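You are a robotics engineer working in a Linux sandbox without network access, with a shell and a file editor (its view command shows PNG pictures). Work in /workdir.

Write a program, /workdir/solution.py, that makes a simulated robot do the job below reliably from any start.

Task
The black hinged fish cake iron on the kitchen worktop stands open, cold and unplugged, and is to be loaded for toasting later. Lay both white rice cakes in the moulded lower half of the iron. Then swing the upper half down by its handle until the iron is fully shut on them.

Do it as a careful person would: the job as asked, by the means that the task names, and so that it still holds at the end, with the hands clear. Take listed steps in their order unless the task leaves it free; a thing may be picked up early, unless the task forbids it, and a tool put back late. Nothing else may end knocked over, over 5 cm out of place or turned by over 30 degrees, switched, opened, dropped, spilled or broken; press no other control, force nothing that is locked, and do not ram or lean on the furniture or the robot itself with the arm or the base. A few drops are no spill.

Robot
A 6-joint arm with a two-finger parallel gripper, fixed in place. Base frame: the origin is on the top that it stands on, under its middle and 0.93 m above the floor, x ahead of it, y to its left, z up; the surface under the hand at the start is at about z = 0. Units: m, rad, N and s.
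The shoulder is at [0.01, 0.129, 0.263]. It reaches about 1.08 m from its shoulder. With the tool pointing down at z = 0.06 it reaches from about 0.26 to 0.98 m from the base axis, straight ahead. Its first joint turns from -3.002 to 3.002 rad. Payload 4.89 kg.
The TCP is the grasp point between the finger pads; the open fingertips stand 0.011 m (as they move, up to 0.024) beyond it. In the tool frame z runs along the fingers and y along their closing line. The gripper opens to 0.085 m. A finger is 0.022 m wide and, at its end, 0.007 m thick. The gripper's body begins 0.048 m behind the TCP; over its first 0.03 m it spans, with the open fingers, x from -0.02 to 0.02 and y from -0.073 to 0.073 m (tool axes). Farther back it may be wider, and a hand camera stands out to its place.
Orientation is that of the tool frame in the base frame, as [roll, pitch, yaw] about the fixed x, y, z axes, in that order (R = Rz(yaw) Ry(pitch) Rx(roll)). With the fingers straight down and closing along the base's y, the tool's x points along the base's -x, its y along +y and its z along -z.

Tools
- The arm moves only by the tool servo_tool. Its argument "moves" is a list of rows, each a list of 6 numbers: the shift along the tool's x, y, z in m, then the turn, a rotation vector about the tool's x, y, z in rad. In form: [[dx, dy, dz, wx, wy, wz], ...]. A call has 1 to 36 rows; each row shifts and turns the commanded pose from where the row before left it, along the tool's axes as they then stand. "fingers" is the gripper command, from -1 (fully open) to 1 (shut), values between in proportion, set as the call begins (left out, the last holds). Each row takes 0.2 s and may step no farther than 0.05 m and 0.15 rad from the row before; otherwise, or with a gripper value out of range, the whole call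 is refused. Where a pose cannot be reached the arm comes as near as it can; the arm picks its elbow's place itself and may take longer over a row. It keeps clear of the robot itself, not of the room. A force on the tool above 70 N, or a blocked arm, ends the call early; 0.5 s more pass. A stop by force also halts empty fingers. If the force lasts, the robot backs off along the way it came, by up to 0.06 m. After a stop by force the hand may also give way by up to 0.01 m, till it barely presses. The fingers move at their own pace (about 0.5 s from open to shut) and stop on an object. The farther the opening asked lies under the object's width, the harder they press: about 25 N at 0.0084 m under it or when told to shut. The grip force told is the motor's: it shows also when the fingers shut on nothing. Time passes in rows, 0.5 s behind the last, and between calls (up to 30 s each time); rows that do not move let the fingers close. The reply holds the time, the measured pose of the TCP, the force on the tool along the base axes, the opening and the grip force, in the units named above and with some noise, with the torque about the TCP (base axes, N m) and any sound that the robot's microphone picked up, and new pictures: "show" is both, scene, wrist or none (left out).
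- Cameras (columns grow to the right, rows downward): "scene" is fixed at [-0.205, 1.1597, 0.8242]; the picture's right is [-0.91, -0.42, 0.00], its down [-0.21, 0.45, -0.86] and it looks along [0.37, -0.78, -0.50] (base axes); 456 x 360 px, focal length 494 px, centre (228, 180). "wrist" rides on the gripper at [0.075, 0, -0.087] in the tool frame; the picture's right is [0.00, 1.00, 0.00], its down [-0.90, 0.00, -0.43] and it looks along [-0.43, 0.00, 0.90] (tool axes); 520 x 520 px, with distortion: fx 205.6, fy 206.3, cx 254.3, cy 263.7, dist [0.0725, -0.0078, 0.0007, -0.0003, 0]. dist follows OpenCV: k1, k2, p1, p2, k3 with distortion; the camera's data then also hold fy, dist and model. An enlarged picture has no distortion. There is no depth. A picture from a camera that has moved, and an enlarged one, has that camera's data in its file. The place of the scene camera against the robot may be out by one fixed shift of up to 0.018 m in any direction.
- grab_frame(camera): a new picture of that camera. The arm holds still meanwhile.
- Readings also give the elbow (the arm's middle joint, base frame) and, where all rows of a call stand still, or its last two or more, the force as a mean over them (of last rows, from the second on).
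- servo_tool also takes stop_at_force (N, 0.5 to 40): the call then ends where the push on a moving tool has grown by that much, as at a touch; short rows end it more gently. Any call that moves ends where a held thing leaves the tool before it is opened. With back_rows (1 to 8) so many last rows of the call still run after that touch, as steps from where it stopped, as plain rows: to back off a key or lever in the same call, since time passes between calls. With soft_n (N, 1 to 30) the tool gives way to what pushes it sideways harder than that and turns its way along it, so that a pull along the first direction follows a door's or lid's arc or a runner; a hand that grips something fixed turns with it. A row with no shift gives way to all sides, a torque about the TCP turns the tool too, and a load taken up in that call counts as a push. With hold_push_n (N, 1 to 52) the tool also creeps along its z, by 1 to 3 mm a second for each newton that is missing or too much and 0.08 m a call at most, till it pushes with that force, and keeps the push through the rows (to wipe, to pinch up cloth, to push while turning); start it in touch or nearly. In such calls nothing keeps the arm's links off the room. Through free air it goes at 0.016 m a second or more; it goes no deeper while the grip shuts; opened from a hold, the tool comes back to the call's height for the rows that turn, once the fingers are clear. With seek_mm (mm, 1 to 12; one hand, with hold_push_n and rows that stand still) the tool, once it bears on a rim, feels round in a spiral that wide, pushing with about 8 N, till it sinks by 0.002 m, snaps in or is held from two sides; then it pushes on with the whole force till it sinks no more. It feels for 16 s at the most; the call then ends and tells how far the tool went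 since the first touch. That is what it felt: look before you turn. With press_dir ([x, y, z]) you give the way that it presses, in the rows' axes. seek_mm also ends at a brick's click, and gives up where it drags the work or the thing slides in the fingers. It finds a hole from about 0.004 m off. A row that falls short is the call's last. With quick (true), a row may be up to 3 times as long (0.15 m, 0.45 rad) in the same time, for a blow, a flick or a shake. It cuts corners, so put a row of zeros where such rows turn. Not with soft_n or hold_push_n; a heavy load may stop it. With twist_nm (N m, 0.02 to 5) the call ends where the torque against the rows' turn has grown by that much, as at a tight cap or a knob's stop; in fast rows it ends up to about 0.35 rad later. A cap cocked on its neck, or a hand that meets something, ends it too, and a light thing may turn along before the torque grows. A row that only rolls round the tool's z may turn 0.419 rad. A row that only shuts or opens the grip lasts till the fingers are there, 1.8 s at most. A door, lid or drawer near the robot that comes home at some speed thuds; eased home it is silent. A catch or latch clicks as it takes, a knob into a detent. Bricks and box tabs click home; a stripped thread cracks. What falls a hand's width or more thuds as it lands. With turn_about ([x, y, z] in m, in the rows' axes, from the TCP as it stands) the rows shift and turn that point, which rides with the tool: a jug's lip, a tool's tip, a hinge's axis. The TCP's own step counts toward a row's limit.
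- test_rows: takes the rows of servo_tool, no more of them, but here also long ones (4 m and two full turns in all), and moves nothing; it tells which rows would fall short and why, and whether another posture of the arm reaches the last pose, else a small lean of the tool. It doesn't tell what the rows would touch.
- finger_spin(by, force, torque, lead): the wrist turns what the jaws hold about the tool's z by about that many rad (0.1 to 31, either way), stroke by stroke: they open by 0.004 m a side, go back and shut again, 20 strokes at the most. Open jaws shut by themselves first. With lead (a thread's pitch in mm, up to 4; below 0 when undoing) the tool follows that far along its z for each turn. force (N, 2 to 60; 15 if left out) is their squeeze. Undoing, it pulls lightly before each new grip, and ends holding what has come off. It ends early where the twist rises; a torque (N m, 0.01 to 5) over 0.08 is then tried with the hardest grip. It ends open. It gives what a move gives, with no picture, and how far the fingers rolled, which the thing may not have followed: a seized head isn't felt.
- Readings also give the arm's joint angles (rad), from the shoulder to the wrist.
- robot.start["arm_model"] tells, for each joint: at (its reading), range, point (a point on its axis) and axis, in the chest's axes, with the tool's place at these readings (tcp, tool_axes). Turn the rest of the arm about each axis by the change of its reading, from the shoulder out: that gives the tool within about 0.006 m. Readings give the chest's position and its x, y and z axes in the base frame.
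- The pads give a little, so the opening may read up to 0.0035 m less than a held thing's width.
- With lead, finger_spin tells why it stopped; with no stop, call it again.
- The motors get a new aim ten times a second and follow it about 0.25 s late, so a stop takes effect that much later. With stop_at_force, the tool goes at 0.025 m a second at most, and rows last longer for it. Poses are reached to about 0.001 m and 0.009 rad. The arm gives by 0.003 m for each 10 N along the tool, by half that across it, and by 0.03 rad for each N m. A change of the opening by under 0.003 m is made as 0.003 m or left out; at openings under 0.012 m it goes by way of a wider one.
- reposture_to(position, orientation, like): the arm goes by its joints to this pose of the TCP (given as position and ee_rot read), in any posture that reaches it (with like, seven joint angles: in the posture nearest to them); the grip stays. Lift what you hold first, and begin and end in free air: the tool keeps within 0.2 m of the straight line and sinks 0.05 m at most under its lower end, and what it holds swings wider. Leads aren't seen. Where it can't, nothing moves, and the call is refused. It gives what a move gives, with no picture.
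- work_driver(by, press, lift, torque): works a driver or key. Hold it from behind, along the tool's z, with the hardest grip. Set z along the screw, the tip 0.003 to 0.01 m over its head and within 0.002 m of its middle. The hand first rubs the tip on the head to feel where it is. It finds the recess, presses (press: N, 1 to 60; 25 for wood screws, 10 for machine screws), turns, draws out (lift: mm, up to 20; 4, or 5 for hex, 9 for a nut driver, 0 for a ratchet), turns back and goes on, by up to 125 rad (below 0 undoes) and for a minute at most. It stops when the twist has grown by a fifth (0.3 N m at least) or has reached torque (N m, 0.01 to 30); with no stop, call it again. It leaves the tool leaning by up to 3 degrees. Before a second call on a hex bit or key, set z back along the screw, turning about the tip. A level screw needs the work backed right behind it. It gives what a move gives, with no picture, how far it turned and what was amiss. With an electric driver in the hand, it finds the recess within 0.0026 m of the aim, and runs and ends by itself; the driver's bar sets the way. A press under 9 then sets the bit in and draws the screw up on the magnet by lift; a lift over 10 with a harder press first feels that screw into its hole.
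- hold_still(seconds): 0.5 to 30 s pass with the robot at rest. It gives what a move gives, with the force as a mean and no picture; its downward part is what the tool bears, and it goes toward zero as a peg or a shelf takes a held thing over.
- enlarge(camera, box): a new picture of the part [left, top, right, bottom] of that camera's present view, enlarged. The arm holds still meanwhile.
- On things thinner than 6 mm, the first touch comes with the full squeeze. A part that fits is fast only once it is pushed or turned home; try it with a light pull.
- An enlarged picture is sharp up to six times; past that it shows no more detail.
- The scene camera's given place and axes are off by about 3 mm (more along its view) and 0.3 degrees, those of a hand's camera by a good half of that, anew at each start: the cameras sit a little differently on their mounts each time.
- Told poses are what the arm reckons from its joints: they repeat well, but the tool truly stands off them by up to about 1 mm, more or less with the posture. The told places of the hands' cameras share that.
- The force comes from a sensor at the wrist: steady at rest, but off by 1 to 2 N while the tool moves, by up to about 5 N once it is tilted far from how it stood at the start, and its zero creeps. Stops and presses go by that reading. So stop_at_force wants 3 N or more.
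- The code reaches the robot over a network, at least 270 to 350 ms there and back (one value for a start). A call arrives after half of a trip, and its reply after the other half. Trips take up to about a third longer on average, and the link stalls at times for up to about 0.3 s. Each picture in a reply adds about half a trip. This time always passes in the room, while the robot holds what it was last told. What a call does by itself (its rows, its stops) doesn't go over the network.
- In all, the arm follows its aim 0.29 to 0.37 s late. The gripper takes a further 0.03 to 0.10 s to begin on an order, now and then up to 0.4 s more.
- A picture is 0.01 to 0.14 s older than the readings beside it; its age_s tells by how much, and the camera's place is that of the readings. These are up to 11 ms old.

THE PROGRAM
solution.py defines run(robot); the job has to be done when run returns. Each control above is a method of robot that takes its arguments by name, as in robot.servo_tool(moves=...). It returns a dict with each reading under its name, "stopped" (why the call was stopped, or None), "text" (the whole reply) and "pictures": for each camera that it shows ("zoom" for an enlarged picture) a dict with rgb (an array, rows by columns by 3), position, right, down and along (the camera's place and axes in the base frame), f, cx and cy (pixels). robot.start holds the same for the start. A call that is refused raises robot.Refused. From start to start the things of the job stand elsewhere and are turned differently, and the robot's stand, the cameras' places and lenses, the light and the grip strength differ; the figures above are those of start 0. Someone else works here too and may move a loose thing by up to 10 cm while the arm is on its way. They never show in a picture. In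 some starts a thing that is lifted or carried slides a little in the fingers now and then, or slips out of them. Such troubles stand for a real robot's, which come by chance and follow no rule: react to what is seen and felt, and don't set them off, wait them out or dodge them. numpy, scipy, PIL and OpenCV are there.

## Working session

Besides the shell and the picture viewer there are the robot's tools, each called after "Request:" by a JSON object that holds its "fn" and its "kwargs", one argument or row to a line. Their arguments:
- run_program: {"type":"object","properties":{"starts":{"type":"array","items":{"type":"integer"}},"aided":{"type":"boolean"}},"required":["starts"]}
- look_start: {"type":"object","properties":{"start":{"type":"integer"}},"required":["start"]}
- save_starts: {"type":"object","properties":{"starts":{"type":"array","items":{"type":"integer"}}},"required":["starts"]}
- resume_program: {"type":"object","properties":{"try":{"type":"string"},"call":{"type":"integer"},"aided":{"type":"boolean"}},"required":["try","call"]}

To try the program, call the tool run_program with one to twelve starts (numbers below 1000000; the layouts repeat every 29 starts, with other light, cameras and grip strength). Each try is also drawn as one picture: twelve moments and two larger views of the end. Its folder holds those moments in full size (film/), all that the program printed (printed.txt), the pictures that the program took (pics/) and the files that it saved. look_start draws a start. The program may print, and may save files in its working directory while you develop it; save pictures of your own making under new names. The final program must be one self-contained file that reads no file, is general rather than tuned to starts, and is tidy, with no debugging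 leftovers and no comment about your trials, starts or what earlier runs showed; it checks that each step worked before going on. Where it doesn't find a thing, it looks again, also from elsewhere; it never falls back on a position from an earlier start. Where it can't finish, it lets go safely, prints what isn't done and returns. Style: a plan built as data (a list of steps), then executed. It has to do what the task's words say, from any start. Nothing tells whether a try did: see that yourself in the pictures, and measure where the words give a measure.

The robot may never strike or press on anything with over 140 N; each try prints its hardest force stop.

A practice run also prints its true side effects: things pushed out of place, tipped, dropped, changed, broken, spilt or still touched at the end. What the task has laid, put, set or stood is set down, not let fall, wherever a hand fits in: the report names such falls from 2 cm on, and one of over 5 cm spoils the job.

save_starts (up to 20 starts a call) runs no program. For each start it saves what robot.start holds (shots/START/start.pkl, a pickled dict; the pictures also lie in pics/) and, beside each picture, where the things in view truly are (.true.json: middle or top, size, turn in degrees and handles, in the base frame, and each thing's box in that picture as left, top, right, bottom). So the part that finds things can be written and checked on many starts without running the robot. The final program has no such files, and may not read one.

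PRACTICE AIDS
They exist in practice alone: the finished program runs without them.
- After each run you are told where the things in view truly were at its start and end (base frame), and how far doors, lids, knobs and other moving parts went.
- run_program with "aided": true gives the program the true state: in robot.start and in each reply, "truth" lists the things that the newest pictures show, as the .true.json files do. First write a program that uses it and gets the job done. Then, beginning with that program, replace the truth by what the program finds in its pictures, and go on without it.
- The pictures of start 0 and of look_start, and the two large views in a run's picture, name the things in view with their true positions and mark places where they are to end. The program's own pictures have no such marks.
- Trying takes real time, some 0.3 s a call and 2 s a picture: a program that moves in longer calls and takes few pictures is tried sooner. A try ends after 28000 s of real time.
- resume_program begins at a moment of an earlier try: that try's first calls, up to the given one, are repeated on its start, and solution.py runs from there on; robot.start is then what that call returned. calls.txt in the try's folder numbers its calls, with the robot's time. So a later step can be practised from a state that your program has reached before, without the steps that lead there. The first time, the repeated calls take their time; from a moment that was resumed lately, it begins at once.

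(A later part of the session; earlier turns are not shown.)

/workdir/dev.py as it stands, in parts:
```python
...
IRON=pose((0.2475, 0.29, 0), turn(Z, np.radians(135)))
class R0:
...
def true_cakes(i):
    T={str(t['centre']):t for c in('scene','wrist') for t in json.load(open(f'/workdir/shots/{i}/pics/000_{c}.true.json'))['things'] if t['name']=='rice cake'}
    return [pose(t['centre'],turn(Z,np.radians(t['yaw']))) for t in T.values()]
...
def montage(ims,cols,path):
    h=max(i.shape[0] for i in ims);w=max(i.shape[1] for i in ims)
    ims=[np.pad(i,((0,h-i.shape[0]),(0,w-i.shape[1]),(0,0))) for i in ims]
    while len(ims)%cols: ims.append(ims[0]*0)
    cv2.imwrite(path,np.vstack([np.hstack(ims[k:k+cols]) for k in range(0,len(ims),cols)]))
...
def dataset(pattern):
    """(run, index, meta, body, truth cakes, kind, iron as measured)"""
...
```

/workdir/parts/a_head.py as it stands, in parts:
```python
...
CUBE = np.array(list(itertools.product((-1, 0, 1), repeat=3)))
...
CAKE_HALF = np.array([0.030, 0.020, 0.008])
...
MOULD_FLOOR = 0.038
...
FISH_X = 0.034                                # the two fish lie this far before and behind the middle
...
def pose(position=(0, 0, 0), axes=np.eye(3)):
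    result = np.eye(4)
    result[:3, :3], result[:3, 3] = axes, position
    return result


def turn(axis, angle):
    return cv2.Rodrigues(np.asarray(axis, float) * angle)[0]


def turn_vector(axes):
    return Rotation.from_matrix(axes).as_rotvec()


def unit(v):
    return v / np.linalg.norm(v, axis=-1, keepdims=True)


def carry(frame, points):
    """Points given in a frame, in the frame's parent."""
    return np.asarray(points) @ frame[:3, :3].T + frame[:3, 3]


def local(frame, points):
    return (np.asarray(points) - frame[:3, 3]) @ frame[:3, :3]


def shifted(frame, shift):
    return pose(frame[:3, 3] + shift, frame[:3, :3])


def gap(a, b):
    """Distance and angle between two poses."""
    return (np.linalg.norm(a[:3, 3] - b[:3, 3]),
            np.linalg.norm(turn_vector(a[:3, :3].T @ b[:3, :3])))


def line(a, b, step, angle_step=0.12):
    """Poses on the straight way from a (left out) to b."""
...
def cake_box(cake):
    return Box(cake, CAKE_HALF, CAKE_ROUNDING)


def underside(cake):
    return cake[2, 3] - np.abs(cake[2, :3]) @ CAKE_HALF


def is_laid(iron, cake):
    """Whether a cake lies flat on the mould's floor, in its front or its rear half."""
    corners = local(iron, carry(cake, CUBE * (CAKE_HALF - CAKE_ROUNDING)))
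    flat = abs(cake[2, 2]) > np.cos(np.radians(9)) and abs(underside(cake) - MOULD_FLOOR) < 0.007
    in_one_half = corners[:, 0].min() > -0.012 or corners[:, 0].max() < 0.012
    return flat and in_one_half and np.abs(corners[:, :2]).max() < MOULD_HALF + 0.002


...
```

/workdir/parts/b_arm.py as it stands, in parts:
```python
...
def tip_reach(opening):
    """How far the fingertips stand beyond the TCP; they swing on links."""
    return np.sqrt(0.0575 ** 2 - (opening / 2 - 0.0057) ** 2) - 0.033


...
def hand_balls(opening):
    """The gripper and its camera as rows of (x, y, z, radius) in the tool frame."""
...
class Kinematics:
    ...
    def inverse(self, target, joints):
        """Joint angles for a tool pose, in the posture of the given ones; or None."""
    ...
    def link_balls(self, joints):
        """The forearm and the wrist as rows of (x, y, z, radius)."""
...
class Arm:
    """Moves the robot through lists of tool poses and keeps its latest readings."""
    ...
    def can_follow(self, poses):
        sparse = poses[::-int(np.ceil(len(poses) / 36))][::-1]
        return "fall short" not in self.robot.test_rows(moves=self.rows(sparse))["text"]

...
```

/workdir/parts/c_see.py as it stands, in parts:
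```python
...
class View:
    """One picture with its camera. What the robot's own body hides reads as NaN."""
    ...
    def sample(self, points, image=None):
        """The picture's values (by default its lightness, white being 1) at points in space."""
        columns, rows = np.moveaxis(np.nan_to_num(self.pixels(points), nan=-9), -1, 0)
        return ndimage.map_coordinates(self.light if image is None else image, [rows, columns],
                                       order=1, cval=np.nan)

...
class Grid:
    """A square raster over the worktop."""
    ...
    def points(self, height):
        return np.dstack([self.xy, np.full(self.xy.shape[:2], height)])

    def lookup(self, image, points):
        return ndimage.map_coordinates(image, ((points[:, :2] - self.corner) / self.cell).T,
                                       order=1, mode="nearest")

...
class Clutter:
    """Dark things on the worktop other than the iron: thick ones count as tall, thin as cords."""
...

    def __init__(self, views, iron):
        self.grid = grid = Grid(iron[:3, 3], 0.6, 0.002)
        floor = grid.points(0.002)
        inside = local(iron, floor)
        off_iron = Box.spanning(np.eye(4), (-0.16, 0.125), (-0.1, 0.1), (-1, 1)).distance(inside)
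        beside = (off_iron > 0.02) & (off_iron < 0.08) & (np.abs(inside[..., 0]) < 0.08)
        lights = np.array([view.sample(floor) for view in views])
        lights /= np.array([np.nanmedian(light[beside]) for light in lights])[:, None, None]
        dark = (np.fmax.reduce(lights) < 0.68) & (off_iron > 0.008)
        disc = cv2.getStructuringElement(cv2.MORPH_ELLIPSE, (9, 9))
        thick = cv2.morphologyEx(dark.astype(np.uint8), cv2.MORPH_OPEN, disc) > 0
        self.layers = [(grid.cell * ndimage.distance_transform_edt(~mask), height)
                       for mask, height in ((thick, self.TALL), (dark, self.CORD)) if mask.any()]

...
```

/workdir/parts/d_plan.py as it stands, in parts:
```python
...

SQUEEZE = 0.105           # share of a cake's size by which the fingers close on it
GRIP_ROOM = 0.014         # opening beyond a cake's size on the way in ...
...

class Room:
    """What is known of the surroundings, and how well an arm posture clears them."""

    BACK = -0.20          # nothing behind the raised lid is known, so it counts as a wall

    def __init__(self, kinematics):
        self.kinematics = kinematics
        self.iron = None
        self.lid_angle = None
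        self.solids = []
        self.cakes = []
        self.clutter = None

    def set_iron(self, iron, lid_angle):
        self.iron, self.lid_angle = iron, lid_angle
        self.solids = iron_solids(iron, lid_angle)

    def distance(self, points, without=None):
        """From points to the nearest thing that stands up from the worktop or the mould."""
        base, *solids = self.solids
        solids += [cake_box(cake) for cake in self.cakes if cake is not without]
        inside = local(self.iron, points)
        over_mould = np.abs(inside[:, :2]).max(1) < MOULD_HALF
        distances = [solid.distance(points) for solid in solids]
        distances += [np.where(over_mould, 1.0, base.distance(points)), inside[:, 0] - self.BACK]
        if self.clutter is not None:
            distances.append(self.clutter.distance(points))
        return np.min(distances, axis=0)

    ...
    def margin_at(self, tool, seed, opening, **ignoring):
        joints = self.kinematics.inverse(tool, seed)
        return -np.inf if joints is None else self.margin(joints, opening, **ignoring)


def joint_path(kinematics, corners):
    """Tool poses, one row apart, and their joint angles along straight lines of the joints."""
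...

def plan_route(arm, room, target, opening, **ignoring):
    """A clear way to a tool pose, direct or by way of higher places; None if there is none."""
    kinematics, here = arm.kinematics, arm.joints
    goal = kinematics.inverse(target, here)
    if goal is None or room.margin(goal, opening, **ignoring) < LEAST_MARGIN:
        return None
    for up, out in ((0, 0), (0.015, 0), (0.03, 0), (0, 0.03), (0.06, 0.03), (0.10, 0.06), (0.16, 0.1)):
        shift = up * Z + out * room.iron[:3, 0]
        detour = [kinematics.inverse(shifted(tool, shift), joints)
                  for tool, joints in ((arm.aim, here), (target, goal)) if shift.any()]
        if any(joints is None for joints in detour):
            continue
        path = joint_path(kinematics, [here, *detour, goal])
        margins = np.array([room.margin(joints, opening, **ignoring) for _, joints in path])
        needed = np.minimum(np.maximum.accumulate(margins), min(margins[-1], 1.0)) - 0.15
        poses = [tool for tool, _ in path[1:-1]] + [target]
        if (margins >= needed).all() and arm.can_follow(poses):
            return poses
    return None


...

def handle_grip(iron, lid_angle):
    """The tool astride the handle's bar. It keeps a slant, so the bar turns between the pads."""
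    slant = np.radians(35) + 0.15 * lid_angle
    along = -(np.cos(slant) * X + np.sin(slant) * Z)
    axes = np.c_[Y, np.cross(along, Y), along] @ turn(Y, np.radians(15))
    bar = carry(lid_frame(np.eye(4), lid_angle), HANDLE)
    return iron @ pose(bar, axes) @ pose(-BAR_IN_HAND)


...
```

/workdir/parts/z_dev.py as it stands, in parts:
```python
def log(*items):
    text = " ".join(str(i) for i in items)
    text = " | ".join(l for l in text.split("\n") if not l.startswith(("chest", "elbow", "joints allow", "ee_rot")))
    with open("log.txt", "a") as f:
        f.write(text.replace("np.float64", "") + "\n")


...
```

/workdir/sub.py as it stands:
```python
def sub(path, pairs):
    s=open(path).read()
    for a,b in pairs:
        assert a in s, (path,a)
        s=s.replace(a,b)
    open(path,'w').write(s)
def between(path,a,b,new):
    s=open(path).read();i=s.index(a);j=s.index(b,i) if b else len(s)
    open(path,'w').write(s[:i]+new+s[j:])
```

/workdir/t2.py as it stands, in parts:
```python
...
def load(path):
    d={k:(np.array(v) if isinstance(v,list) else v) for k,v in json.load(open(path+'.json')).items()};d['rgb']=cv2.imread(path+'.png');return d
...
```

View /workdir/my/layouts.png

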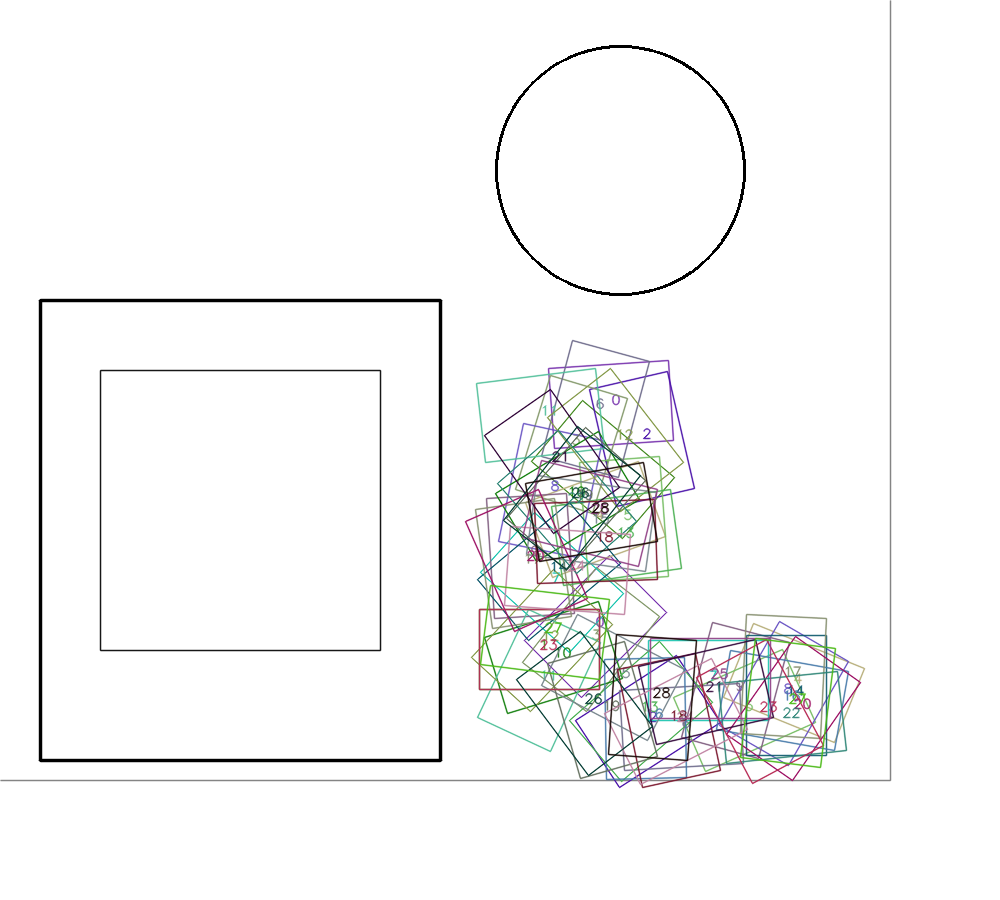

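```bash
cd /workdir && cat > t13.py <<'E'
exec(open('dev.py').read())
D=dataset('runs/0[01][0-9]_start*')
seen=set();ims=[]
for i,d in enumerate(D):
    s=d['run'].split('start')[1]
    if d['kind']=='A' and s not in seen and i+1<len(D):
        seen.add(s)
        vs=[View(e['meta'],e['body']) for e in D[i:i+2]]
        c=Clutter(vs,d['iron'])
        g=Grid((0,-0.1),0.33,0.002);P=carry(IRON,g.points(0.002))
        im=np.dstack([np.nan_to_num(vs[1].sample(P,vs[1].rgb[...,k])) for k in(2,1,0)]);im=255*(im/255)**0.7
        for (b,top),col in zip(c.layers[::-1],((0,255,255),(0,0,255))):
            m=c.grid.lookup(b,P.reshape(-1,3)).reshape(P.shape[:2])<0.001
            im[m]=0.5*im[m]+0.5*np.array(col)
        im=np.ascontiguousarray(im[:,::-1].astype(np.uint8));cv2.putText(im,s,(5,20),0,0.7,(255,0,0),2);ims.append(im)
montage(ims,5,'my/clutter.png')
# moves
last={}
for d in D:
    if d['truth'] and d['kind'].startswith('hover') and d['run'] in last:
        for t in d['truth']:
            dist=min(np.linalg.norm(np.subtract(t[0],u[0])) for u in last[d['run']])
            if dist>0.02 and len(last[d['run']])==2:
                o=[u for u in last[d['run']] if min(np.linalg.norm(np.subtract(w[0],u[0])) for w in d['truth'])>0.02][0]
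                print(d['run'],local(IRON,o[0])[:2].round(3),'->',local(IRON,t[0])[:2].round(3),t[1]-o[1])
    if d['truth']: last[d['run']]=d['truth']
E
python t13.py
```

```text
runs/009_start1 [ 0.07 -0.15] -> [ 0.013 -0.161] 1.0
runs/009_start21 [-0.024 -0.156] -> [ 0.032 -0.176] 3.0
runs/009_start7 [ 0.036 -0.156] -> [-0.017 -0.152] -3.0
runs/012_start6 [-0.051 -0.178] -> [ 0.027 -0.179] -1.0
```

View /workdir/my/clutter.png

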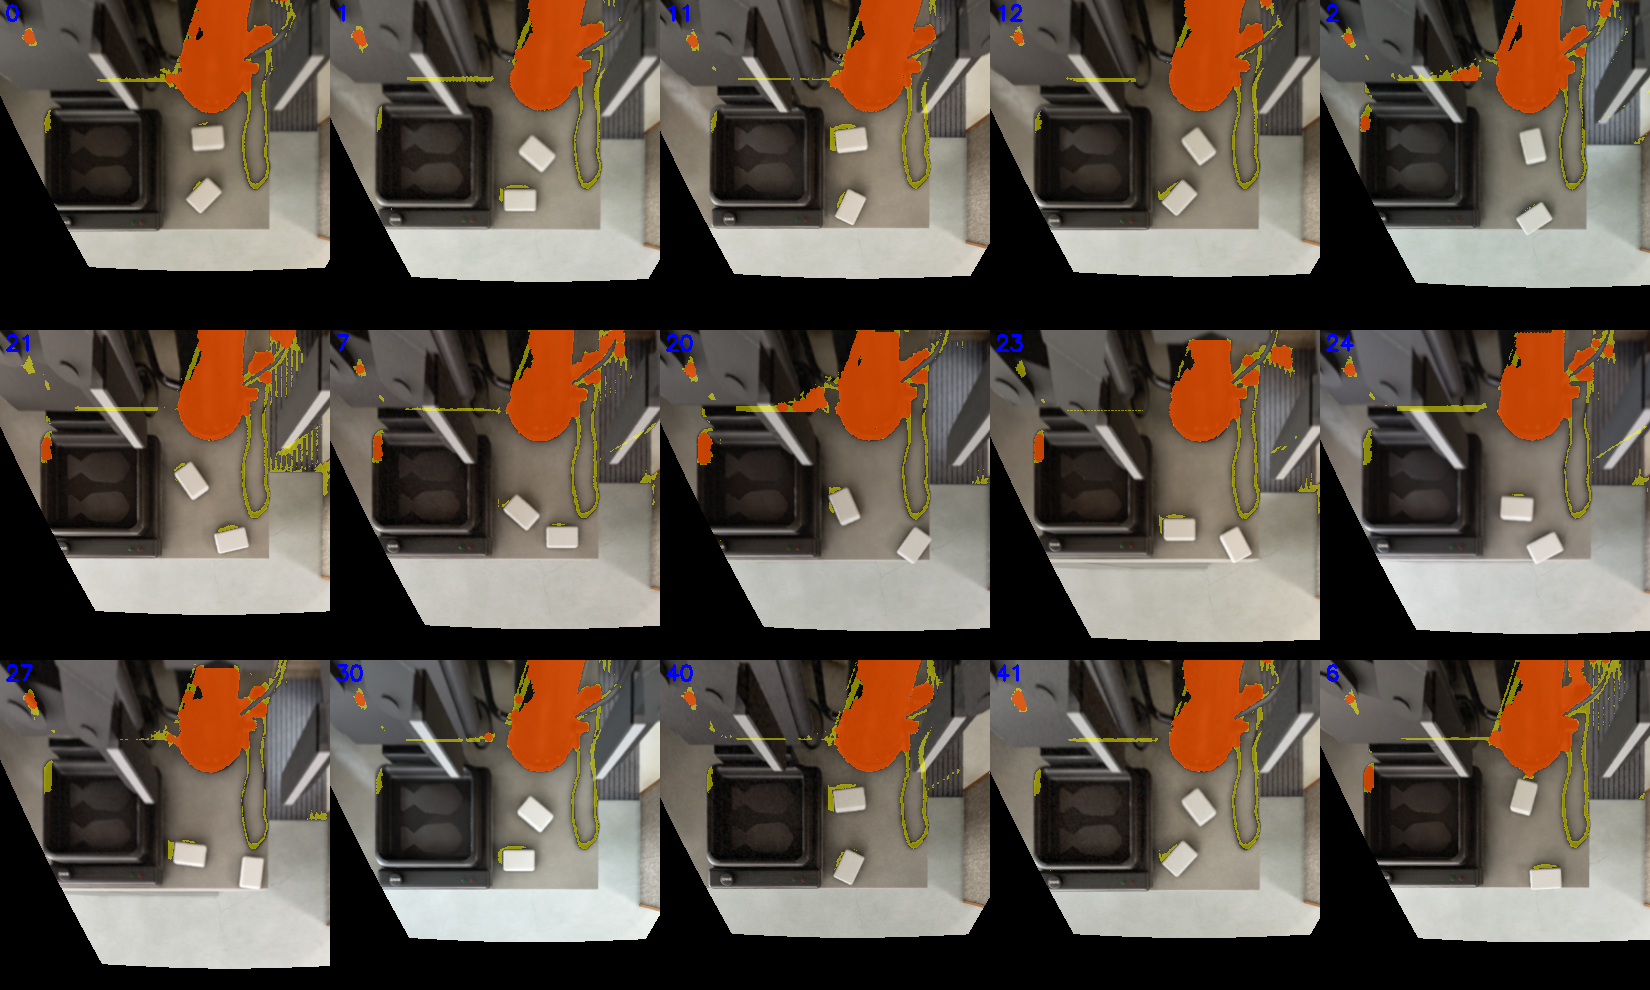

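```bash
cd /workdir && cp -r parts parts_v1 && python - <<'E'
exec(open('sub.py').read())
P='parts/d_plan.py'
between(P,'SQUEEZE = ','class Room:','''SQUEEZE = 0.093           # share of a cake's size by which the fingers close on it
GRIP_ROOM = 0.014         # opening beyond a cake's size on the way in ...
RELEASE_ROOM = 0.010      # ... and on the way out
TIP_GAP = 0.002           # fingertips over what a cake lies on
HOVER = 0.03              # the hand stops this far over its grip for a last look
LIFT = 0.014              # a cake is carried this far over what it lay on ...
OVER_RIM = 0.044          # ... but comes into the mould this far over its floor
BAR_IN_HAND = 0.009 * Z
LEAST_MARGIN = 0.3
MOST_LEAN = np.radians(60)
EASY, HARDEST = 1.2, 7.0  # costs of a transfer
PAD = np.array([(x, 0, z) for x in np.linspace(-0.01, 0.01, 9) for z in np.linspace(-0.03, -0.001, 12)])
LEANS = np.radians(np.arange(-56, 57, 8))
TILTS = np.radians([0, 10, -10, 30, -30])
# Ways to take a cake, as (roll, shift from its middle, raise), each a share of the most allowed.
SQUARE = [(0, 0, 0)]
MAKESHIFTS = [*itertools.product((0, 0.5, -0.5, 1, -1), (0, 1, -1), (0,)), (0, 0, 1)]

Grip = namedtuple("Grip", "tool size load cost")       # load: the cake in the tool's frame
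Bed = namedtuple("Bed", "cake approach cost")          # where a cake may be laid, and from how high
Placing = namedtuple("Placing", "tool bed cost")
Transfer = namedtuple("Transfer", "cake grip placing cost")


''')
sub(P,[("""        self.clutter = None

    def set_iron""","""        self.clutter = None
        self.footing = []       # points at which things have been seen to stand on the worktop
        self.failed = []        # tool poses of grips that came to nothing

    def set_iron"""),
("""    def distance(self, points, without=None):""","""    def set_cakes(self, cakes):
        self.cakes = cakes
        for box in [self.solids[0], *map(cake_box, cakes)]:
            self.footing.extend(carry(box.frame, CUBE * box.half)[:, :2])

    def distance(self, points, without=None):"""),
])
between(P,'def plan_route','def handle_grip','''def sunk(room, path, opening, **ignoring):
    """The poses of a path, rising no sooner than its clearance asks: a cake that slips falls less."""
    level, needed = path[0][0][2, 3], []
    for tool, joints in path:
        wished = min(room.margin(joints, opening, **ignoring), 1.0)
        while level < tool[2, 3] and room.margin_at(
                shifted(tool, (level - tool[2, 3]) * Z), joints, opening, **ignoring) < wished:
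            level = min(level + 0.008, tool[2, 3])
        needed.append(level)
    needed[-1] = max(level, path[-1][0][2, 3])
    ramp = 0.015 * np.maximum(np.arange(len(path)) - 1, 0)
    return [shifted(tool, min(np.max(needed[i:] - ramp[:len(path) - i]) - tool[2, 3], 0) * Z)
            for i, (tool, _) in enumerate(path)]


def plan_route(arm, room, target, opening, **ignoring):
    """A clear way to a tool pose, direct or by way of higher places; None if there is none."""
    kinematics, here = arm.kinematics, arm.joints
    goal = kinematics.inverse(target, here)
    if goal is None or room.margin(goal, opening, **ignoring) < LEAST_MARGIN:
        return None
    laden = "load" in ignoring
    climb = max(target[2, 3] - arm.aim[2, 3], 0) * Z if laden else 0 * Z
    for up, out in ((0, 0), (0.015, 0), (0.03, 0), (0, 0.03), (0.06, 0.03), (0.10, 0.06), (0.16, 0.1)):
        shift = up * Z + out * room.iron[:3, 0]
        detour = [kinematics.inverse(shifted(tool, by), joints)
                  for tool, by, joints in ((arm.aim, shift + climb, here), (target, shift, goal)) if by.any()]
        if any(joints is None for joints in detour):
            continue
        path = joint_path(kinematics, [here, *detour, goal])
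        margins = np.array([room.margin(joints, opening, **ignoring) for _, joints in path])
        if (margins < np.minimum(np.maximum.accumulate(margins), min(margins[-1], 1.0)) - 0.15).any():
            continue
        poses = sunk(room, path, opening, **ignoring) if laden else [tool for tool, _ in path]
        poses = poses[1:-1] + [target]
        if arm.can_follow(poses):
            return poses
    return None


def lean_of(tool):
    return np.arccos(np.clip(-tool[2, 2], -1, 1))


def tips_below(axes, size):
    """How far the lowest corner of the fingertips lies below the point between them."""
    return 0.011 * abs(axes[2, 0]) + (size / 2 + 0.002) * abs(axes[2, 1])


def crowding(room, seed, tool, heights, limit, opening, **ignoring):
    """The cost of the tightest clearance at these heights over a pose; zero where it is ample."""
    cost = 0.0
    for height in heights:
        margin = room.margin_at(shifted(tool, height * Z), seed, opening, **ignoring)
        cost = max(cost, 2.2 * max(1.1 - margin, 0) ** 1.5 if margin >= LEAST_MARGIN else np.inf)
        if cost >= limit:
            break
    return cost


def pinch(cake, across, size, lean, roll, aside, higher):
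    """A grip on two opposite edges of a cake, the tool leaning about its closing line.

    Unless it is shifted aside, the part of the pads that meets the cake
    is kept near the cake's middle, lest the cake pivot between them.
    """
    middle, half_height = cake[:3, 3], np.abs(cake[2, :3]) @ CAKE_HALF
    down = unit(across * across[2] - Z)
    sideways = np.cross(across, down)
    rolled = turn(sideways, roll * 0.008 / size)
    axes = rolled @ turn(across, lean) @ np.c_[sideways, across, down]
    beyond_middle = min((half_height - TIP_GAP - 0.004 * higher - tips_below(axes, size)) / -axes[2, 2], 0.008)
    pad = (beyond_middle * Z + PAD) @ axes.T
    off_centre = pad[pad[:, 2] < max(half_height, pad[:, 2].min() + 0.004)].mean(0) @ sideways
    shift = aside * 0.45 * np.abs(sideways @ cake[:3, :3]) @ CAKE_HALF - 0.7 * off_centre
    tool = pose(middle + shift * sideways + (beyond_middle - tip_reach(size * (1 - SQUEEZE))) * axes[:, 2], axes)
    return Grip(tool, size, np.linalg.inv(tool) @ pose(middle, rolled @ cake[:3, :3]),
                0.75 * lean_of(tool) ** 2 + 1.3 * roll ** 2 + 0.7 * abs(aside) + 0.6 * higher)


def grips(room, cake, axis, ways):
    """Grips across a cake's length (axis 0) or its width (axis 1)."""
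    if abs(cake[2, axis]) > 0.6:
        return
    for sign, lean, way in itertools.product((1, -1), LEANS, ways):
        grip = pinch(cake, sign * cake[:3, axis], 2 * CAKE_HALF[axis], lean, *way)
        if lean_of(grip.tool) < MOST_LEAN:
            repeats = sum(np.abs(tool - grip.tool).max() < 0.1 and gap(tool, grip.tool)[0] < 0.008
                          for tool in room.failed)
            yield grip._replace(cost=grip.cost + 0.5 * repeats)


def placings(grip, bed):
    """Tool poses that set a held cake down on a bed, if need be with one edge first."""
    floor = underside(bed.cake)
    for flip, tilt in itertools.product(([1, 1, 1], [1, -1, -1], [-1, 1, -1], [-1, -1, 1]), TILTS):
        level = bed.cake[:3, :3] * flip @ grip.load[:3, :3].T
        axes = turn(level[:, 1], tilt) @ level @ grip.load[:3, :3]
        middle = np.r_[bed.cake[:2, 3], floor + np.abs(axes[2]) @ CAKE_HALF]
        tool = pose(middle, axes) @ np.linalg.inv(grip.load)
        if lean_of(tool) < MOST_LEAN:
            tips = carry(tool, tip_reach(grip.size * (1 - SQUEEZE)) * Z)[2] - tips_below(tool, grip.size)
            short = max(floor + TIP_GAP / 2 - tips, 0)
            yield Placing(shifted(tool, short * Z), bed,
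                          bed.cost + 0.75 * lean_of(tool) ** 2 + 2.5 * abs(tilt) + 80 * short)


def by_cost(choices):
    return sorted(choices, key=lambda choice: choice.cost)


def best_transfer(room, seed, cake, choices, beds, limit):
    """The cheapest way to move a cake onto one of the beds; None if none costs under the limit."""
    best, least = None, min((bed.cost for bed in beds), default=np.inf)
    for grip in by_cost(choices):
        if grip.cost + least >= limit:
            break
        taking = grip.cost + crowding(room, seed, grip.tool, (0, HOVER, 2 * HOVER), limit - grip.cost,
                                      grip.size + GRIP_ROOM, without=cake)
        for placing in by_cost(p for bed in beds if taking + bed.cost < limit for p in placings(grip, bed)):
            cost = taking + placing.cost
            if cost >= limit:
                break
            cost += crowding(room, seed, placing.tool, (0, placing.bed.approach), limit - cost,
                             grip.size + RELEASE_ROOM, without=cake, load=grip.load)
            if cost < limit:
                best, limit = Transfer(cake, grip, placing, cost), cost
    return best


def into_mould(room, seed, cake, axis, limit):
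    """The best transfer of a cake onto a fish; the rear one is to be filled first."""
    beds = [Bed(room.iron @ pose((side * (FISH_X + out), 0, MOULD_FLOOR + CAKE_HALF[2]), turn(Z, np.pi / 2)),
                OVER_RIM, 30 * abs(out)) for side in (-1, 1) for out in (0, 0.006, -0.007)]
    choices = list(grips(room, cake, axis, SQUARE))
    return (best_transfer(room, seed, cake, choices, beds[:3], min(limit, EASY))
            or best_transfer(room, seed, cake, choices, beds, limit))


def staging_beds(room, seed, cake):
    """Free places on the worktop from which a cake would be easy to take into the mould.

    Whatever lies between things that stand on the worktop is worktop too.
    """
    hull = cv2.convexHull(np.float32(room.footing) * 1000)
    spots = Grid(cake[:3, 3], 0.2, 0.01).points(CAKE_HALF[2]).reshape(-1, 3)
    spots = spots[[cv2.pointPolygonTest(hull, tuple(spot[:2] * 1000), True) > 15 for spot in spots]]
    inside = np.array([cv2.pointPolygonTest(hull, tuple(spot[:2] * 1000), True) for spot in spots]) / 1000
    free = np.minimum(room.distance(spots, without=cake), room.solids[0].distance(spots))
    worth = np.where(free > 0.045, np.minimum(free, 0.09) + 0.5 * np.minimum(inside, 0.05), 0)
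    later = copy.copy(room)
    for _ in range(3):
        if not worth.any():
            return
        spot = spots[worth.argmax()]
        worth[np.linalg.norm(spots - spot, axis=1) < 0.025] = 0
        for yaw in np.radians(np.arange(0, 180, 22.5)):
            staged = pose(spot, room.iron[:3, :3] @ turn(Z, yaw))
            later.cakes = [other for other in room.cakes if other is not cake]
            onward = into_mould(later, seed, staged, 0, 0.8 * EASY)
            if onward:
                yield Bed(staged, LIFT, onward.cost)


def next_transfer(room, seed, cakes):
    """Straight into the mould where that is easy, else first to a better place on the worktop."""
    def cheapest(transfers):
        return min(filter(None, transfers), key=lambda transfer: transfer.cost, default=None)

    def staging(cake):
        choices = [grip for axis in (0, 1) for grip in grips(room, cake, axis, MAKESHIFTS)]
        return best_transfer(room, seed, cake, choices, list(staging_beds(room, seed, cake)), HARDEST)

    return (cheapest(into_mould(room, seed, cake, 0, EASY) for cake in cakes)
            or cheapest(map(staging, cakes))
            or cheapest(into_mould(room, seed, cake, axis, HARDEST) for cake in cakes for axis in (0, 1)))


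''')
sub('parts/c_see.py',[("def __init__(self, views, iron):","def __init__(self, views, iron, cakes):"),
("""        dark = (np.fmax.reduce(lights) < 0.68) & (off_iron > 0.008)
""","""        shaded = [off_iron < 0.022] + [cake_box(cake).distance(floor) < 0.014 for cake in cakes]
        dark = (np.fmax.reduce(lights) < 0.68) & ~np.any(shaded, axis=0)
""")])
E
cat > t8.py <<'E'
from dev import *
class C:
    def distance(s,p):
        r=np.hypot(p[:,0]-0.504,p[:,1]-0.306)-0.068
        k=np.hypot(np.maximum(r,0),np.maximum(p[:,2]-0.2,0))+np.minimum(np.maximum(r,p[:,2]-0.2),0)
        l=local(IRON,p);cord=np.hypot(np.hypot(np.maximum(l[:,0]-0.025,0),l[:,1]+0.298).clip(0.022)-0.022,np.maximum(p[:,2]-0.007,0))
        return np.minimum(k,cord)
seed=np.array([0.82,0.12,1.96,2.08,1.57,1.6])
def xyy(c):
    l=np.linalg.inv(IRON)@c;return f"({l[0,3]:.3f},{l[1,3]:.3f},{(np.degrees(np.arctan2(l[1,0],l[0,0]))+90)%180-90:.0f})"
def desc(room,t):
    g=t.grip;c=t.cake;P=t.placing.tool
    m=min(room.margin_at(shifted(g.tool,u*Z),seed,g.size+GRIP_ROOM,without=c) for u in(0,.03,.06))
    m2=min(room.margin_at(shifted(P,u*Z),seed,g.size+RELEASE_ROOM,without=c,load=g.load) for u in (0,t.placing.bed.approach))
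    d=turn_vector((g.tool@g.load)[:3,:3]@c[:3,:3].T)
    ex=(f" roll{np.degrees(np.hypot(*d[:2])):.0f}" if np.hypot(*d[:2])>0.01 else "")+(f" off{g.load[0,3]*1000:.0f}" if abs(g.load[0,3])>0.008 else "")
    tl=np.degrees(np.arccos(min(1,abs((P@g.load)[2,2]))))
    return f"{xyy(c)} {'LW'[int(g.size<0.05)]}{np.degrees(lean_of(g.tool)):.0f}{ex} m{m:.1f}/{m2:.1f} >{xyy(t.placing.bed.cake) if t.placing.bed.approach<0.03 else 'RF'[int(local(IRON,t.placing.bed.cake[:3,3])[0]>0)]}{f' tilt{tl:.0f}' if tl>1 else ''} c{t.cost:.1f}"
def play(K,cakes,seen=()):
    room=Room(K);room.set_iron(IRON,np.radians(100));room.clutter=C();room.set_cakes(list(seen));room.set_cakes(cakes)
    out=[];t0=time.time();ok=False
    for k in range(6):
        loose=[c for c in room.cakes if not is_laid(IRON,c)]
        if not loose: ok=True;break
        t=next_transfer(room,seed,loose)
        if t is None: out.append('NONE '+' '.join(map(xyy,loose)));break
        out.append(desc(room,t));room.set_cakes([c for c in room.cakes if c is not t.cake]+[t.placing.bed.cake])
    return ok,f'{time.time()-t0:.0f}s '+' | '.join(out)
if __name__=='__main__':
  for i in map(int,sys.argv[1:]) if sys.argv[1:] else range(29):
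    print(i,play(Arm(R0(i)).kinematics,true_cakes(i))[1],flush=True)
E
python t8.py
```

```text
0 0s (0.058,-0.178,45) L32 m2.2/1.1 >R c0.5 | (-0.053,-0.186,86) L40 m1.5/0.9 >F tilt10 c1.2
1 7s (0.070,-0.150,-90) W24 m2.0/2.1 >(0.070,-0.164,-45) c0.7 | (0.070,-0.164,-45) L8 m0.9/1.0 >F c0.4 | (-0.020,-0.181,-50) W24 m1.0/2.1 >(0.029,-0.188,0) c0.8 | (0.029,-0.188,0) L32 m1.2/1.1 >R c0.5
2 6s (0.106,-0.204,57) L32 m2.2/1.1 >R c0.5 | (-0.036,-0.201,-13) W32 m1.6/2.0 >(0.077,-0.187,0) c0.6 | (0.077,-0.187,0) L16 m2.1/1.2 >F c0.1
3 6s (0.065,-0.176,38) L32 m2.2/1.1 >R c0.5 | (-0.033,-0.166,17) L32 roll4 m0.9/2.3 >(0.045,-0.187,45) c1.1 | (0.045,-0.187,45) L16 m2.1/1.2 >F c0.1
4 1s (0.005,-0.178,70) L32 m1.8/1.1 >R c0.5 | (0.087,-0.277,-68) L16 m2.4/1.2 >F c0.1
5 0s (0.100,-0.252,66) L32 m2.2/1.1 >R c0.5 | (0.005,-0.192,-4) L24 m0.9/1.3 >F c0.7
6 6s (0.109,-0.221,87) L32 m2.2/1.1 >R c0.5 | (-0.051,-0.178,15) W40 roll6 m1.1/2.0 >(0.077,-0.192,0) c1.2 | (0.077,-0.192,0) L16 m2.1/1.2 >F c0.1
7 7s (0.085,-0.234,-90) L32 m2.2/1.1 >R c0.5 | (0.036,-0.156,-48) W16 m1.0/2.2 >(0.058,-0.191,0) c0.3 | (0.058,-0.191,0) L16 m1.5/1.2 >F c0.1
8 0s (0.092,-0.272,30) L32 m1.1/1.1 >R c0.5 | (-0.010,-0.155,12) L32 m1.0/1.0 >F c0.8
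9 1s (0.090,-0.248,15) L32 m1.7/1.1 >R c0.5 | (0.023,-0.145,-4) L32 m1.1/1.0 >F c0.8
10 5s (-0.007,-0.164,59) L32 m1.5/1.1 >R c0.5 | (0.074,-0.157,73) W10 roll6 m1.5/1.2 >(0.074,-0.171,0) c0.5 | (0.074,-0.171,0) L16 m1.4/1.2 >F c0.1
11 4s (0.085,-0.150,25) L32 m2.2/1.1 >R c0.5 | NONE (-0.047,-0.150,83)
12 4s (0.065,-0.151,43) L32 m1.3/1.1 >R c0.5 | (-0.035,-0.188,-38) W32 m1.1/1.3 >(0.029,-0.181,-90) c0.6 | (0.029,-0.181,-90) L16 m1.3/1.2 >F c0.1
13 1s (0.101,-0.200,49) L32 m2.2/1.1 >R c0.5 | (0.014,-0.188,82) L24 m1.9/1.3 >F c0.5
14 0s (0.031,-0.155,50) L32 m1.1/1.1 >R c0.5 | (0.093,-0.273,0) L8 m1.0/1.0 >F c0.3
15 0s (0.084,-0.186,-63) L32 m0.8/1.1 >R c0.8 | (0.007,-0.176,-82) L24 m0.8/1.3 >F c0.8
16 1s (0.104,-0.203,-1) L32 m1.8/1.1 >R c0.5 | (0.095,-0.271,-80) L16 m2.4/1.2 >F c0.1
17 6s (0.027,-0.142,-8) L32 m0.9/1.1 >R c0.6 | (0.083,-0.272,3) W8 m2.3/1.4 >(0.062,-0.194,0) c0.1 | (0.062,-0.194,0) L16 m1.7/1.2 >F c0.1
18 1s (0.105,-0.215,-12) L32 m2.0/1.1 >R c0.5 | (0.016,-0.178,88) L24 m1.1/1.3 >F c0.5
19 1s (-0.005,-0.168,41) L32 m1.7/1.1 >R c0.5 | (0.100,-0.181,-16) L16 m1.3/1.2 >F c0.1
20 6s (0.099,-0.277,35) L32 m2.0/1.1 >R c0.5 | (0.025,-0.143,-24) W32 roll6 m0.8/2.1 >(0.075,-0.193,0) c1.3 | (0.075,-0.193,0) L16 m2.0/1.2 >F c0.1
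21 6s (0.091,-0.233,77) L32 m2.2/1.1 >R c0.5 | (-0.024,-0.156,-35) W32 m1.6/2.0 >(0.068,-0.191,0) c0.6 | (0.068,-0.191,0) L16 m1.8/1.2 >F c0.1
22 7s (0.104,-0.271,84) L32 m2.2/1.1 >R c0.5 | (-0.004,-0.164,-41) W24 m1.1/2.1 >(0.067,-0.192,0) c0.4 | (0.067,-0.192,0) L16 m1.8/1.2 >F c0.1
23 7s (0.101,-0.260,-28) L32 m2.0/1.1 >R c0.5 | (0.070,-0.150,-90) W24 m2.0/2.1 >(0.084,-0.192,0) c0.4 | (0.084,-0.192,0) L16 m2.3/1.2 >F c0.1
24 7s (0.106,-0.218,63) L32 m2.2/1.1 >R c0.5 | (0.030,-0.164,-86) W24 m1.3/2.1 >(0.087,-0.192,0) c0.4 | (0.087,-0.192,0) L16 m2.4/1.2 >F c0.1
25 0s (0.084,-0.235,-90) L32 m2.2/1.1 >R c0.5 | (0.002,-0.175,-76) L24 m0.7/1.3 >F c1.1
26 0s (-0.006,-0.166,38) L32 m1.5/1.1 >R c0.5 | (0.097,-0.172,-37) L16 m1.2/1.2 >F c0.1
27 6s (0.097,-0.274,7) L32 m1.1/1.1 >R c0.5 | (0.061,-0.152,-83) W24 m2.2/2.1 >(0.075,-0.195,0) c0.4 | (0.075,-0.195,0) L16 m2.0/1.2 >F c0.1
28 0s (0.094,-0.206,4) L32 m2.2/1.1 >R c0.5 | (0.001,-0.176,80) L24 m1.2/1.3 >F c0.5
```

```bash
cd /workdir && cat > t14.py <<'E'
from t8 import *
K=Arm(R0(11)).kinematics
room=Room(K);room.set_iron(IRON,np.radians(100));room.clutter=C();cs=true_cakes(11);room.set_cakes(cs);c=[c for c in cs if local(IRON,c[:3,3])[0]<0][0];room.set_cakes([c])
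print([ (xyy(b.cake),round(b.cost,2)) for b in staging_beds(room,seed,c)])
R=[]
for axis in(0,1):
  for sign,lean,way in itertools.product((1,-1),LEANS,MAKESHIFTS):
    g=pinch(c,sign*c[:3,axis],2*CAKE_HALF[axis],lean,*way)
    ms=[room.margin_at(shifted(g.tool,u*Z),seed,g.size+GRIP_ROOM,without=c) for u in(0,.03,.06)]
    R.append((min(ms),axis,sign,round(np.degrees(lean)),way,np.round(ms,2),g))
R.sort(key=lambda r:-r[0])
for r in R[:8]:
    g=r[-1];j=K.inverse(g.tool,seed);h=hand_balls(g.size+GRIP_ROOM);L=K.link_balls(j)
    cen=np.vstack([carry(g.tool,h[:,:3]),L[:,:3]]);rad=np.r_[h[:,3],L[:,3]];cl=room.distance(cen,c)-rad;k=np.argsort(cl)[:2]
    print(r[1:-1],[(int(i),local(IRON,cen[i]).round(3),round(rad[i],3),round(cl[i],4)) for i in k],len(h))
E
python t14.py | sed 's/np.float64//g;s/array//g'
```

```text
[('(-0.019,-0.164,22)', (0.65)), ('(-0.019,-0.164,45)', (0.47)), ('(-0.019,-0.164,68)', (0.47)), ('(0.010,-0.164,0)', (0.48)), ('(0.010,-0.164,22)', (0.47)), ('(0.010,-0.164,45)', (0.47)), ('(0.010,-0.164,68)', (0.47)), ('(0.038,-0.164,0)', (0.47)), ('(0.038,-0.164,22)', (0.47)), ('(0.038,-0.164,45)', (0.47)), ('(0.038,-0.164,68)', (0.7))]
(0, 1, 48, (-1, -1, 0), ([0.25, 0.91, 2.49])) [(11, ([ 0.01 , -0.104,  0.054]), (0.01), (0.0035)), (14, ([ 0.002, -0.104,  0.063]), (0.01), (0.0037))] 47
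(0, -1, -40, (1, 1, 0), ([0.24, 1.16, 2.7 ])) [(32, ([-0.005, -0.103,  0.067]), (0.01), (0.0034)), (35, ([ 0.004, -0.103,  0.059]), (0.01), (0.0035))] 47
(0, 1, 40, (-1, -1, 0), ([0.24, 1.16, 2.7 ])) [(14, ([-0.005, -0.103,  0.067]), (0.01), (0.0034)), (11, ([ 0.004, -0.103,  0.059]), (0.01), (0.0035))] 47
(0, 1, 32, (-1, -1, 0), ([0.24, 1.25, 1.78])) [(11, ([-0.001, -0.103,  0.063]), (0.01), (0.0034)), (14, ([-0.011, -0.103,  0.069]), (0.01), (0.0034))] 47
(0, -1, -32, (1, 1, 0), ([0.24, 1.25, 2.37])) [(35, ([-0.001, -0.103,  0.063]), (0.01), (0.0034)), (32, ([-0.011, -0.103,  0.069]), (0.01), (0.0034))] 47
(0, 1, 48, (-1, 0, 0), ([0.17, 0.86, 2.45])) [(11, ([ 0.001, -0.102,  0.054]), (0.01), (0.0024)), (14, ([-0.007, -0.103,  0.063]), (0.01), (0.0026))] 47
(0, -1, -40, (1, 0, 0), ([0.16, 1.09, 2.66])) [(32, ([-0.014, -0.102,  0.067]), (0.01), (0.0023)), (35, ([-0.005, -0.102,  0.059]), (0.01), (0.0024))] 47
(0, 1, 40, (-1, 0, 0), ([0.16, 1.09, 2.48])) [(14, ([-0.014, -0.102,  0.067]), (0.01), (0.0023)), (11, ([-0.005, -0.102,  0.059]), (0.01), (0.0024))] 47
```

```bash
cd /workdir && sed -i 's/for axis in(0,1):/for axis in(1,):/' t14.py && python t14.py | tail -8 | sed 's/np.float64//g;s/array//g'; grep -E "^(transfer|hover|TROUBLE|cakes)" runs/009_start11/log.txt | cut -c1-200; python - <<'E'
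exec(open('/workdir/dev.py').read())
print(hand_balls(0.054)[[0,9,11,13,15,16,17,-5,-4,-3,-2,-1]].round(4))
t=json.load(open('/workdir/shots/11/pics/000_scene.true.json'))['things']
for x in t:
    if 'kettle' in x['name'] or 'iron' in x['name']: print({k:v for k,v in x.items() if k!='box'})
E
```

```text
(1, -1, 32, (1, 1, 0), ([-0.03, -0.03, -0.03])) [(36, ([-0.092, -0.179,  0.088]), (0.012), (-0.0005)), (37, ([-0.089, -0.19 ,  0.105]), (0.012), (0.001))] 47
(1, -1, 24, (1, 0, 0), ([-0.11, -0.05, -0.05])) [(60, ([-0.126, -0.155,  0.29 ]), (0.066), (-0.0018)), (36, ([-0.091, -0.184,  0.093]), (0.012), (-0.0007))] 47
(1, -1, 24, (1, -1, 0), ([-0.2, -0.2, -0.2])) [(36, ([-0.093, -0.197,  0.093]), (0.012), (-0.0028)), (39, ([-0.09 , -0.183,  0.1  ]), (0.012), (0.0008))] 47
(1, -1, 32, (1, 0, 0), ([-0.24, -0.24, -0.24])) [(36, ([-0.093, -0.192,  0.088]), (0.012), (-0.0033)), (37, ([-0.091, -0.203,  0.105]), (0.012), (0.0))] 47
(1, -1, 32, (1, -1, 0), ([-0.27, -0.27, -0.27])) [(36, ([-0.095, -0.206,  0.088]), (0.012), (-0.0038)), (39, ([-0.092, -0.192,  0.096]), (0.012), (-0.0016))] 47
(1, -1, 40, (1, 1, 0), ([-0.39, -0.39, -0.39])) [(60, ([-0.14 , -0.215,  0.277]), (0.066), (-0.0062)), (36, ([-0.094, -0.187,  0.082]), (0.012), (-0.0038))] 47
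(1, -1, 40, (1, 0, 0), ([-0.49, -0.49, -0.49])) [(60, ([-0.142, -0.228,  0.277]), (0.066), (-0.0079)), (36, ([-0.096, -0.2  ,  0.082]), (0.012), (-0.0052))] 47
(1, -1, 40, (1, -1, 0), ([-0.6, -0.6, -0.6])) [(60, ([-0.144, -0.242,  0.277]), (0.066), (-0.0096)), (59, ([-0.141, -0.221,  0.299]), (0.066), (-0.0067))] 47
cakes ['base [0.3889 0.3647 0.008 ] yaw 38 tilt 0 iron [-0.0454 -0.1506]', 'base [0.2957 0.4569 0.008 ] yaw -19 tilt 0 iron [ 0.0857 -0.1506]']
transfer -0.11703520476965472 1 0.06 15.999999999999995
hover base [0.295  0.4544 0.008 ] yaw -20 tilt 0 iron [ 0.0845 -0.1484] ((1.0), 1.0) 0.0025750158181786723 0.011357076841633897
cakes ['base [0.2296 0.3143 0.046 ] yaw 45 tilt 0 iron [ 0.0323 -0.0025]', 'base [0.3894 0.3643 0.008 ] yaw 38 tilt 0 iron [-0.0463 -0.1504]']
transfer -1.7131607274990948 -1 0.06 40.37261706930502
hover base [0.3852 0.363  0.008 ] yaw 38 tilt 0 iron [-0.0442 -0.1465] ((1.0), 1.0) 0.00443243564074758 0.0004526127905093076
TROUBLE the fingers found no rice cake
cakes ['base [0.2294 0.3142 0.046 ] yaw 45 tilt 0 iron [ 0.0323 -0.0024]', 'base [0.387  0.3538 0.008 ] yaw 43 tilt 0 iron [-0.052  -0.1414]']
transfer -4.292175795189358 -1 0.04 40.37261706930502
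hover base [0.3848 0.3497 0.008 ] yaw 43 tilt 0 iron [-0.0534 -0.1369] ((1.0), 1.0) 0.004704454754680033 0.0017831142925097733
cakes ['base [0.2744 0.2717 0.046 ] yaw 62 tilt 0 iron [-0.0297 -0.004 ]', 'base [0.2292 0.3149 0.046 ] yaw 46 tilt 0 iron [ 0.0329 -0.0029]']
[[-0.008   0.031   0.0164  0.004 ]
 [-0.006   0.033  -0.0056  0.007 ]
 [-0.006   0.049  -0.0296  0.01  ]
 [ 0.006   0.037  -0.0156  0.009 ]
 [-0.008   0.056  -0.06    0.012 ]
 [-0.008   0.0554 -0.08    0.012 ]
 [-0.008   0.0285 -0.05    0.012 ]
 [ 0.      0.     -0.075   0.028 ]
 [ 0.      0.     -0.105   0.044 ]
 [ 0.      0.     -0.145   0.046 ]
 [ 0.05    0.     -0.12    0.022 ]
 [ 0.08    0.     -0.098   0.032 ]]
{'name': 'fish cake iron', 'top': [0.247, 0.29, 0.038], 'size': [0.14, 0.14], 'yaw': -135.0}
{'name': 'fish cake iron lid', 'centre': [0.333, 0.205, 0.168], 'handles': [[0.35, 0.187, 0.285]], 'moves': 'turns', 'axis': [0.71, 0.71, 0.0], 'pivot': [0.315, 0.223, 0.07], 'now': 100.0, 'shut_open': [0.0, 100.0]}
{'name': 'fish cake iron bake button', 'centre': [0.129, 0.323, 0.042], 'handles': [[0.129, 0.323, 0.045]], 'moves': 'slides', 'axis': [0.0, 0.0, -1.0], 'now': -0.0, 'shut_open': [0.0, 0.003]}
```

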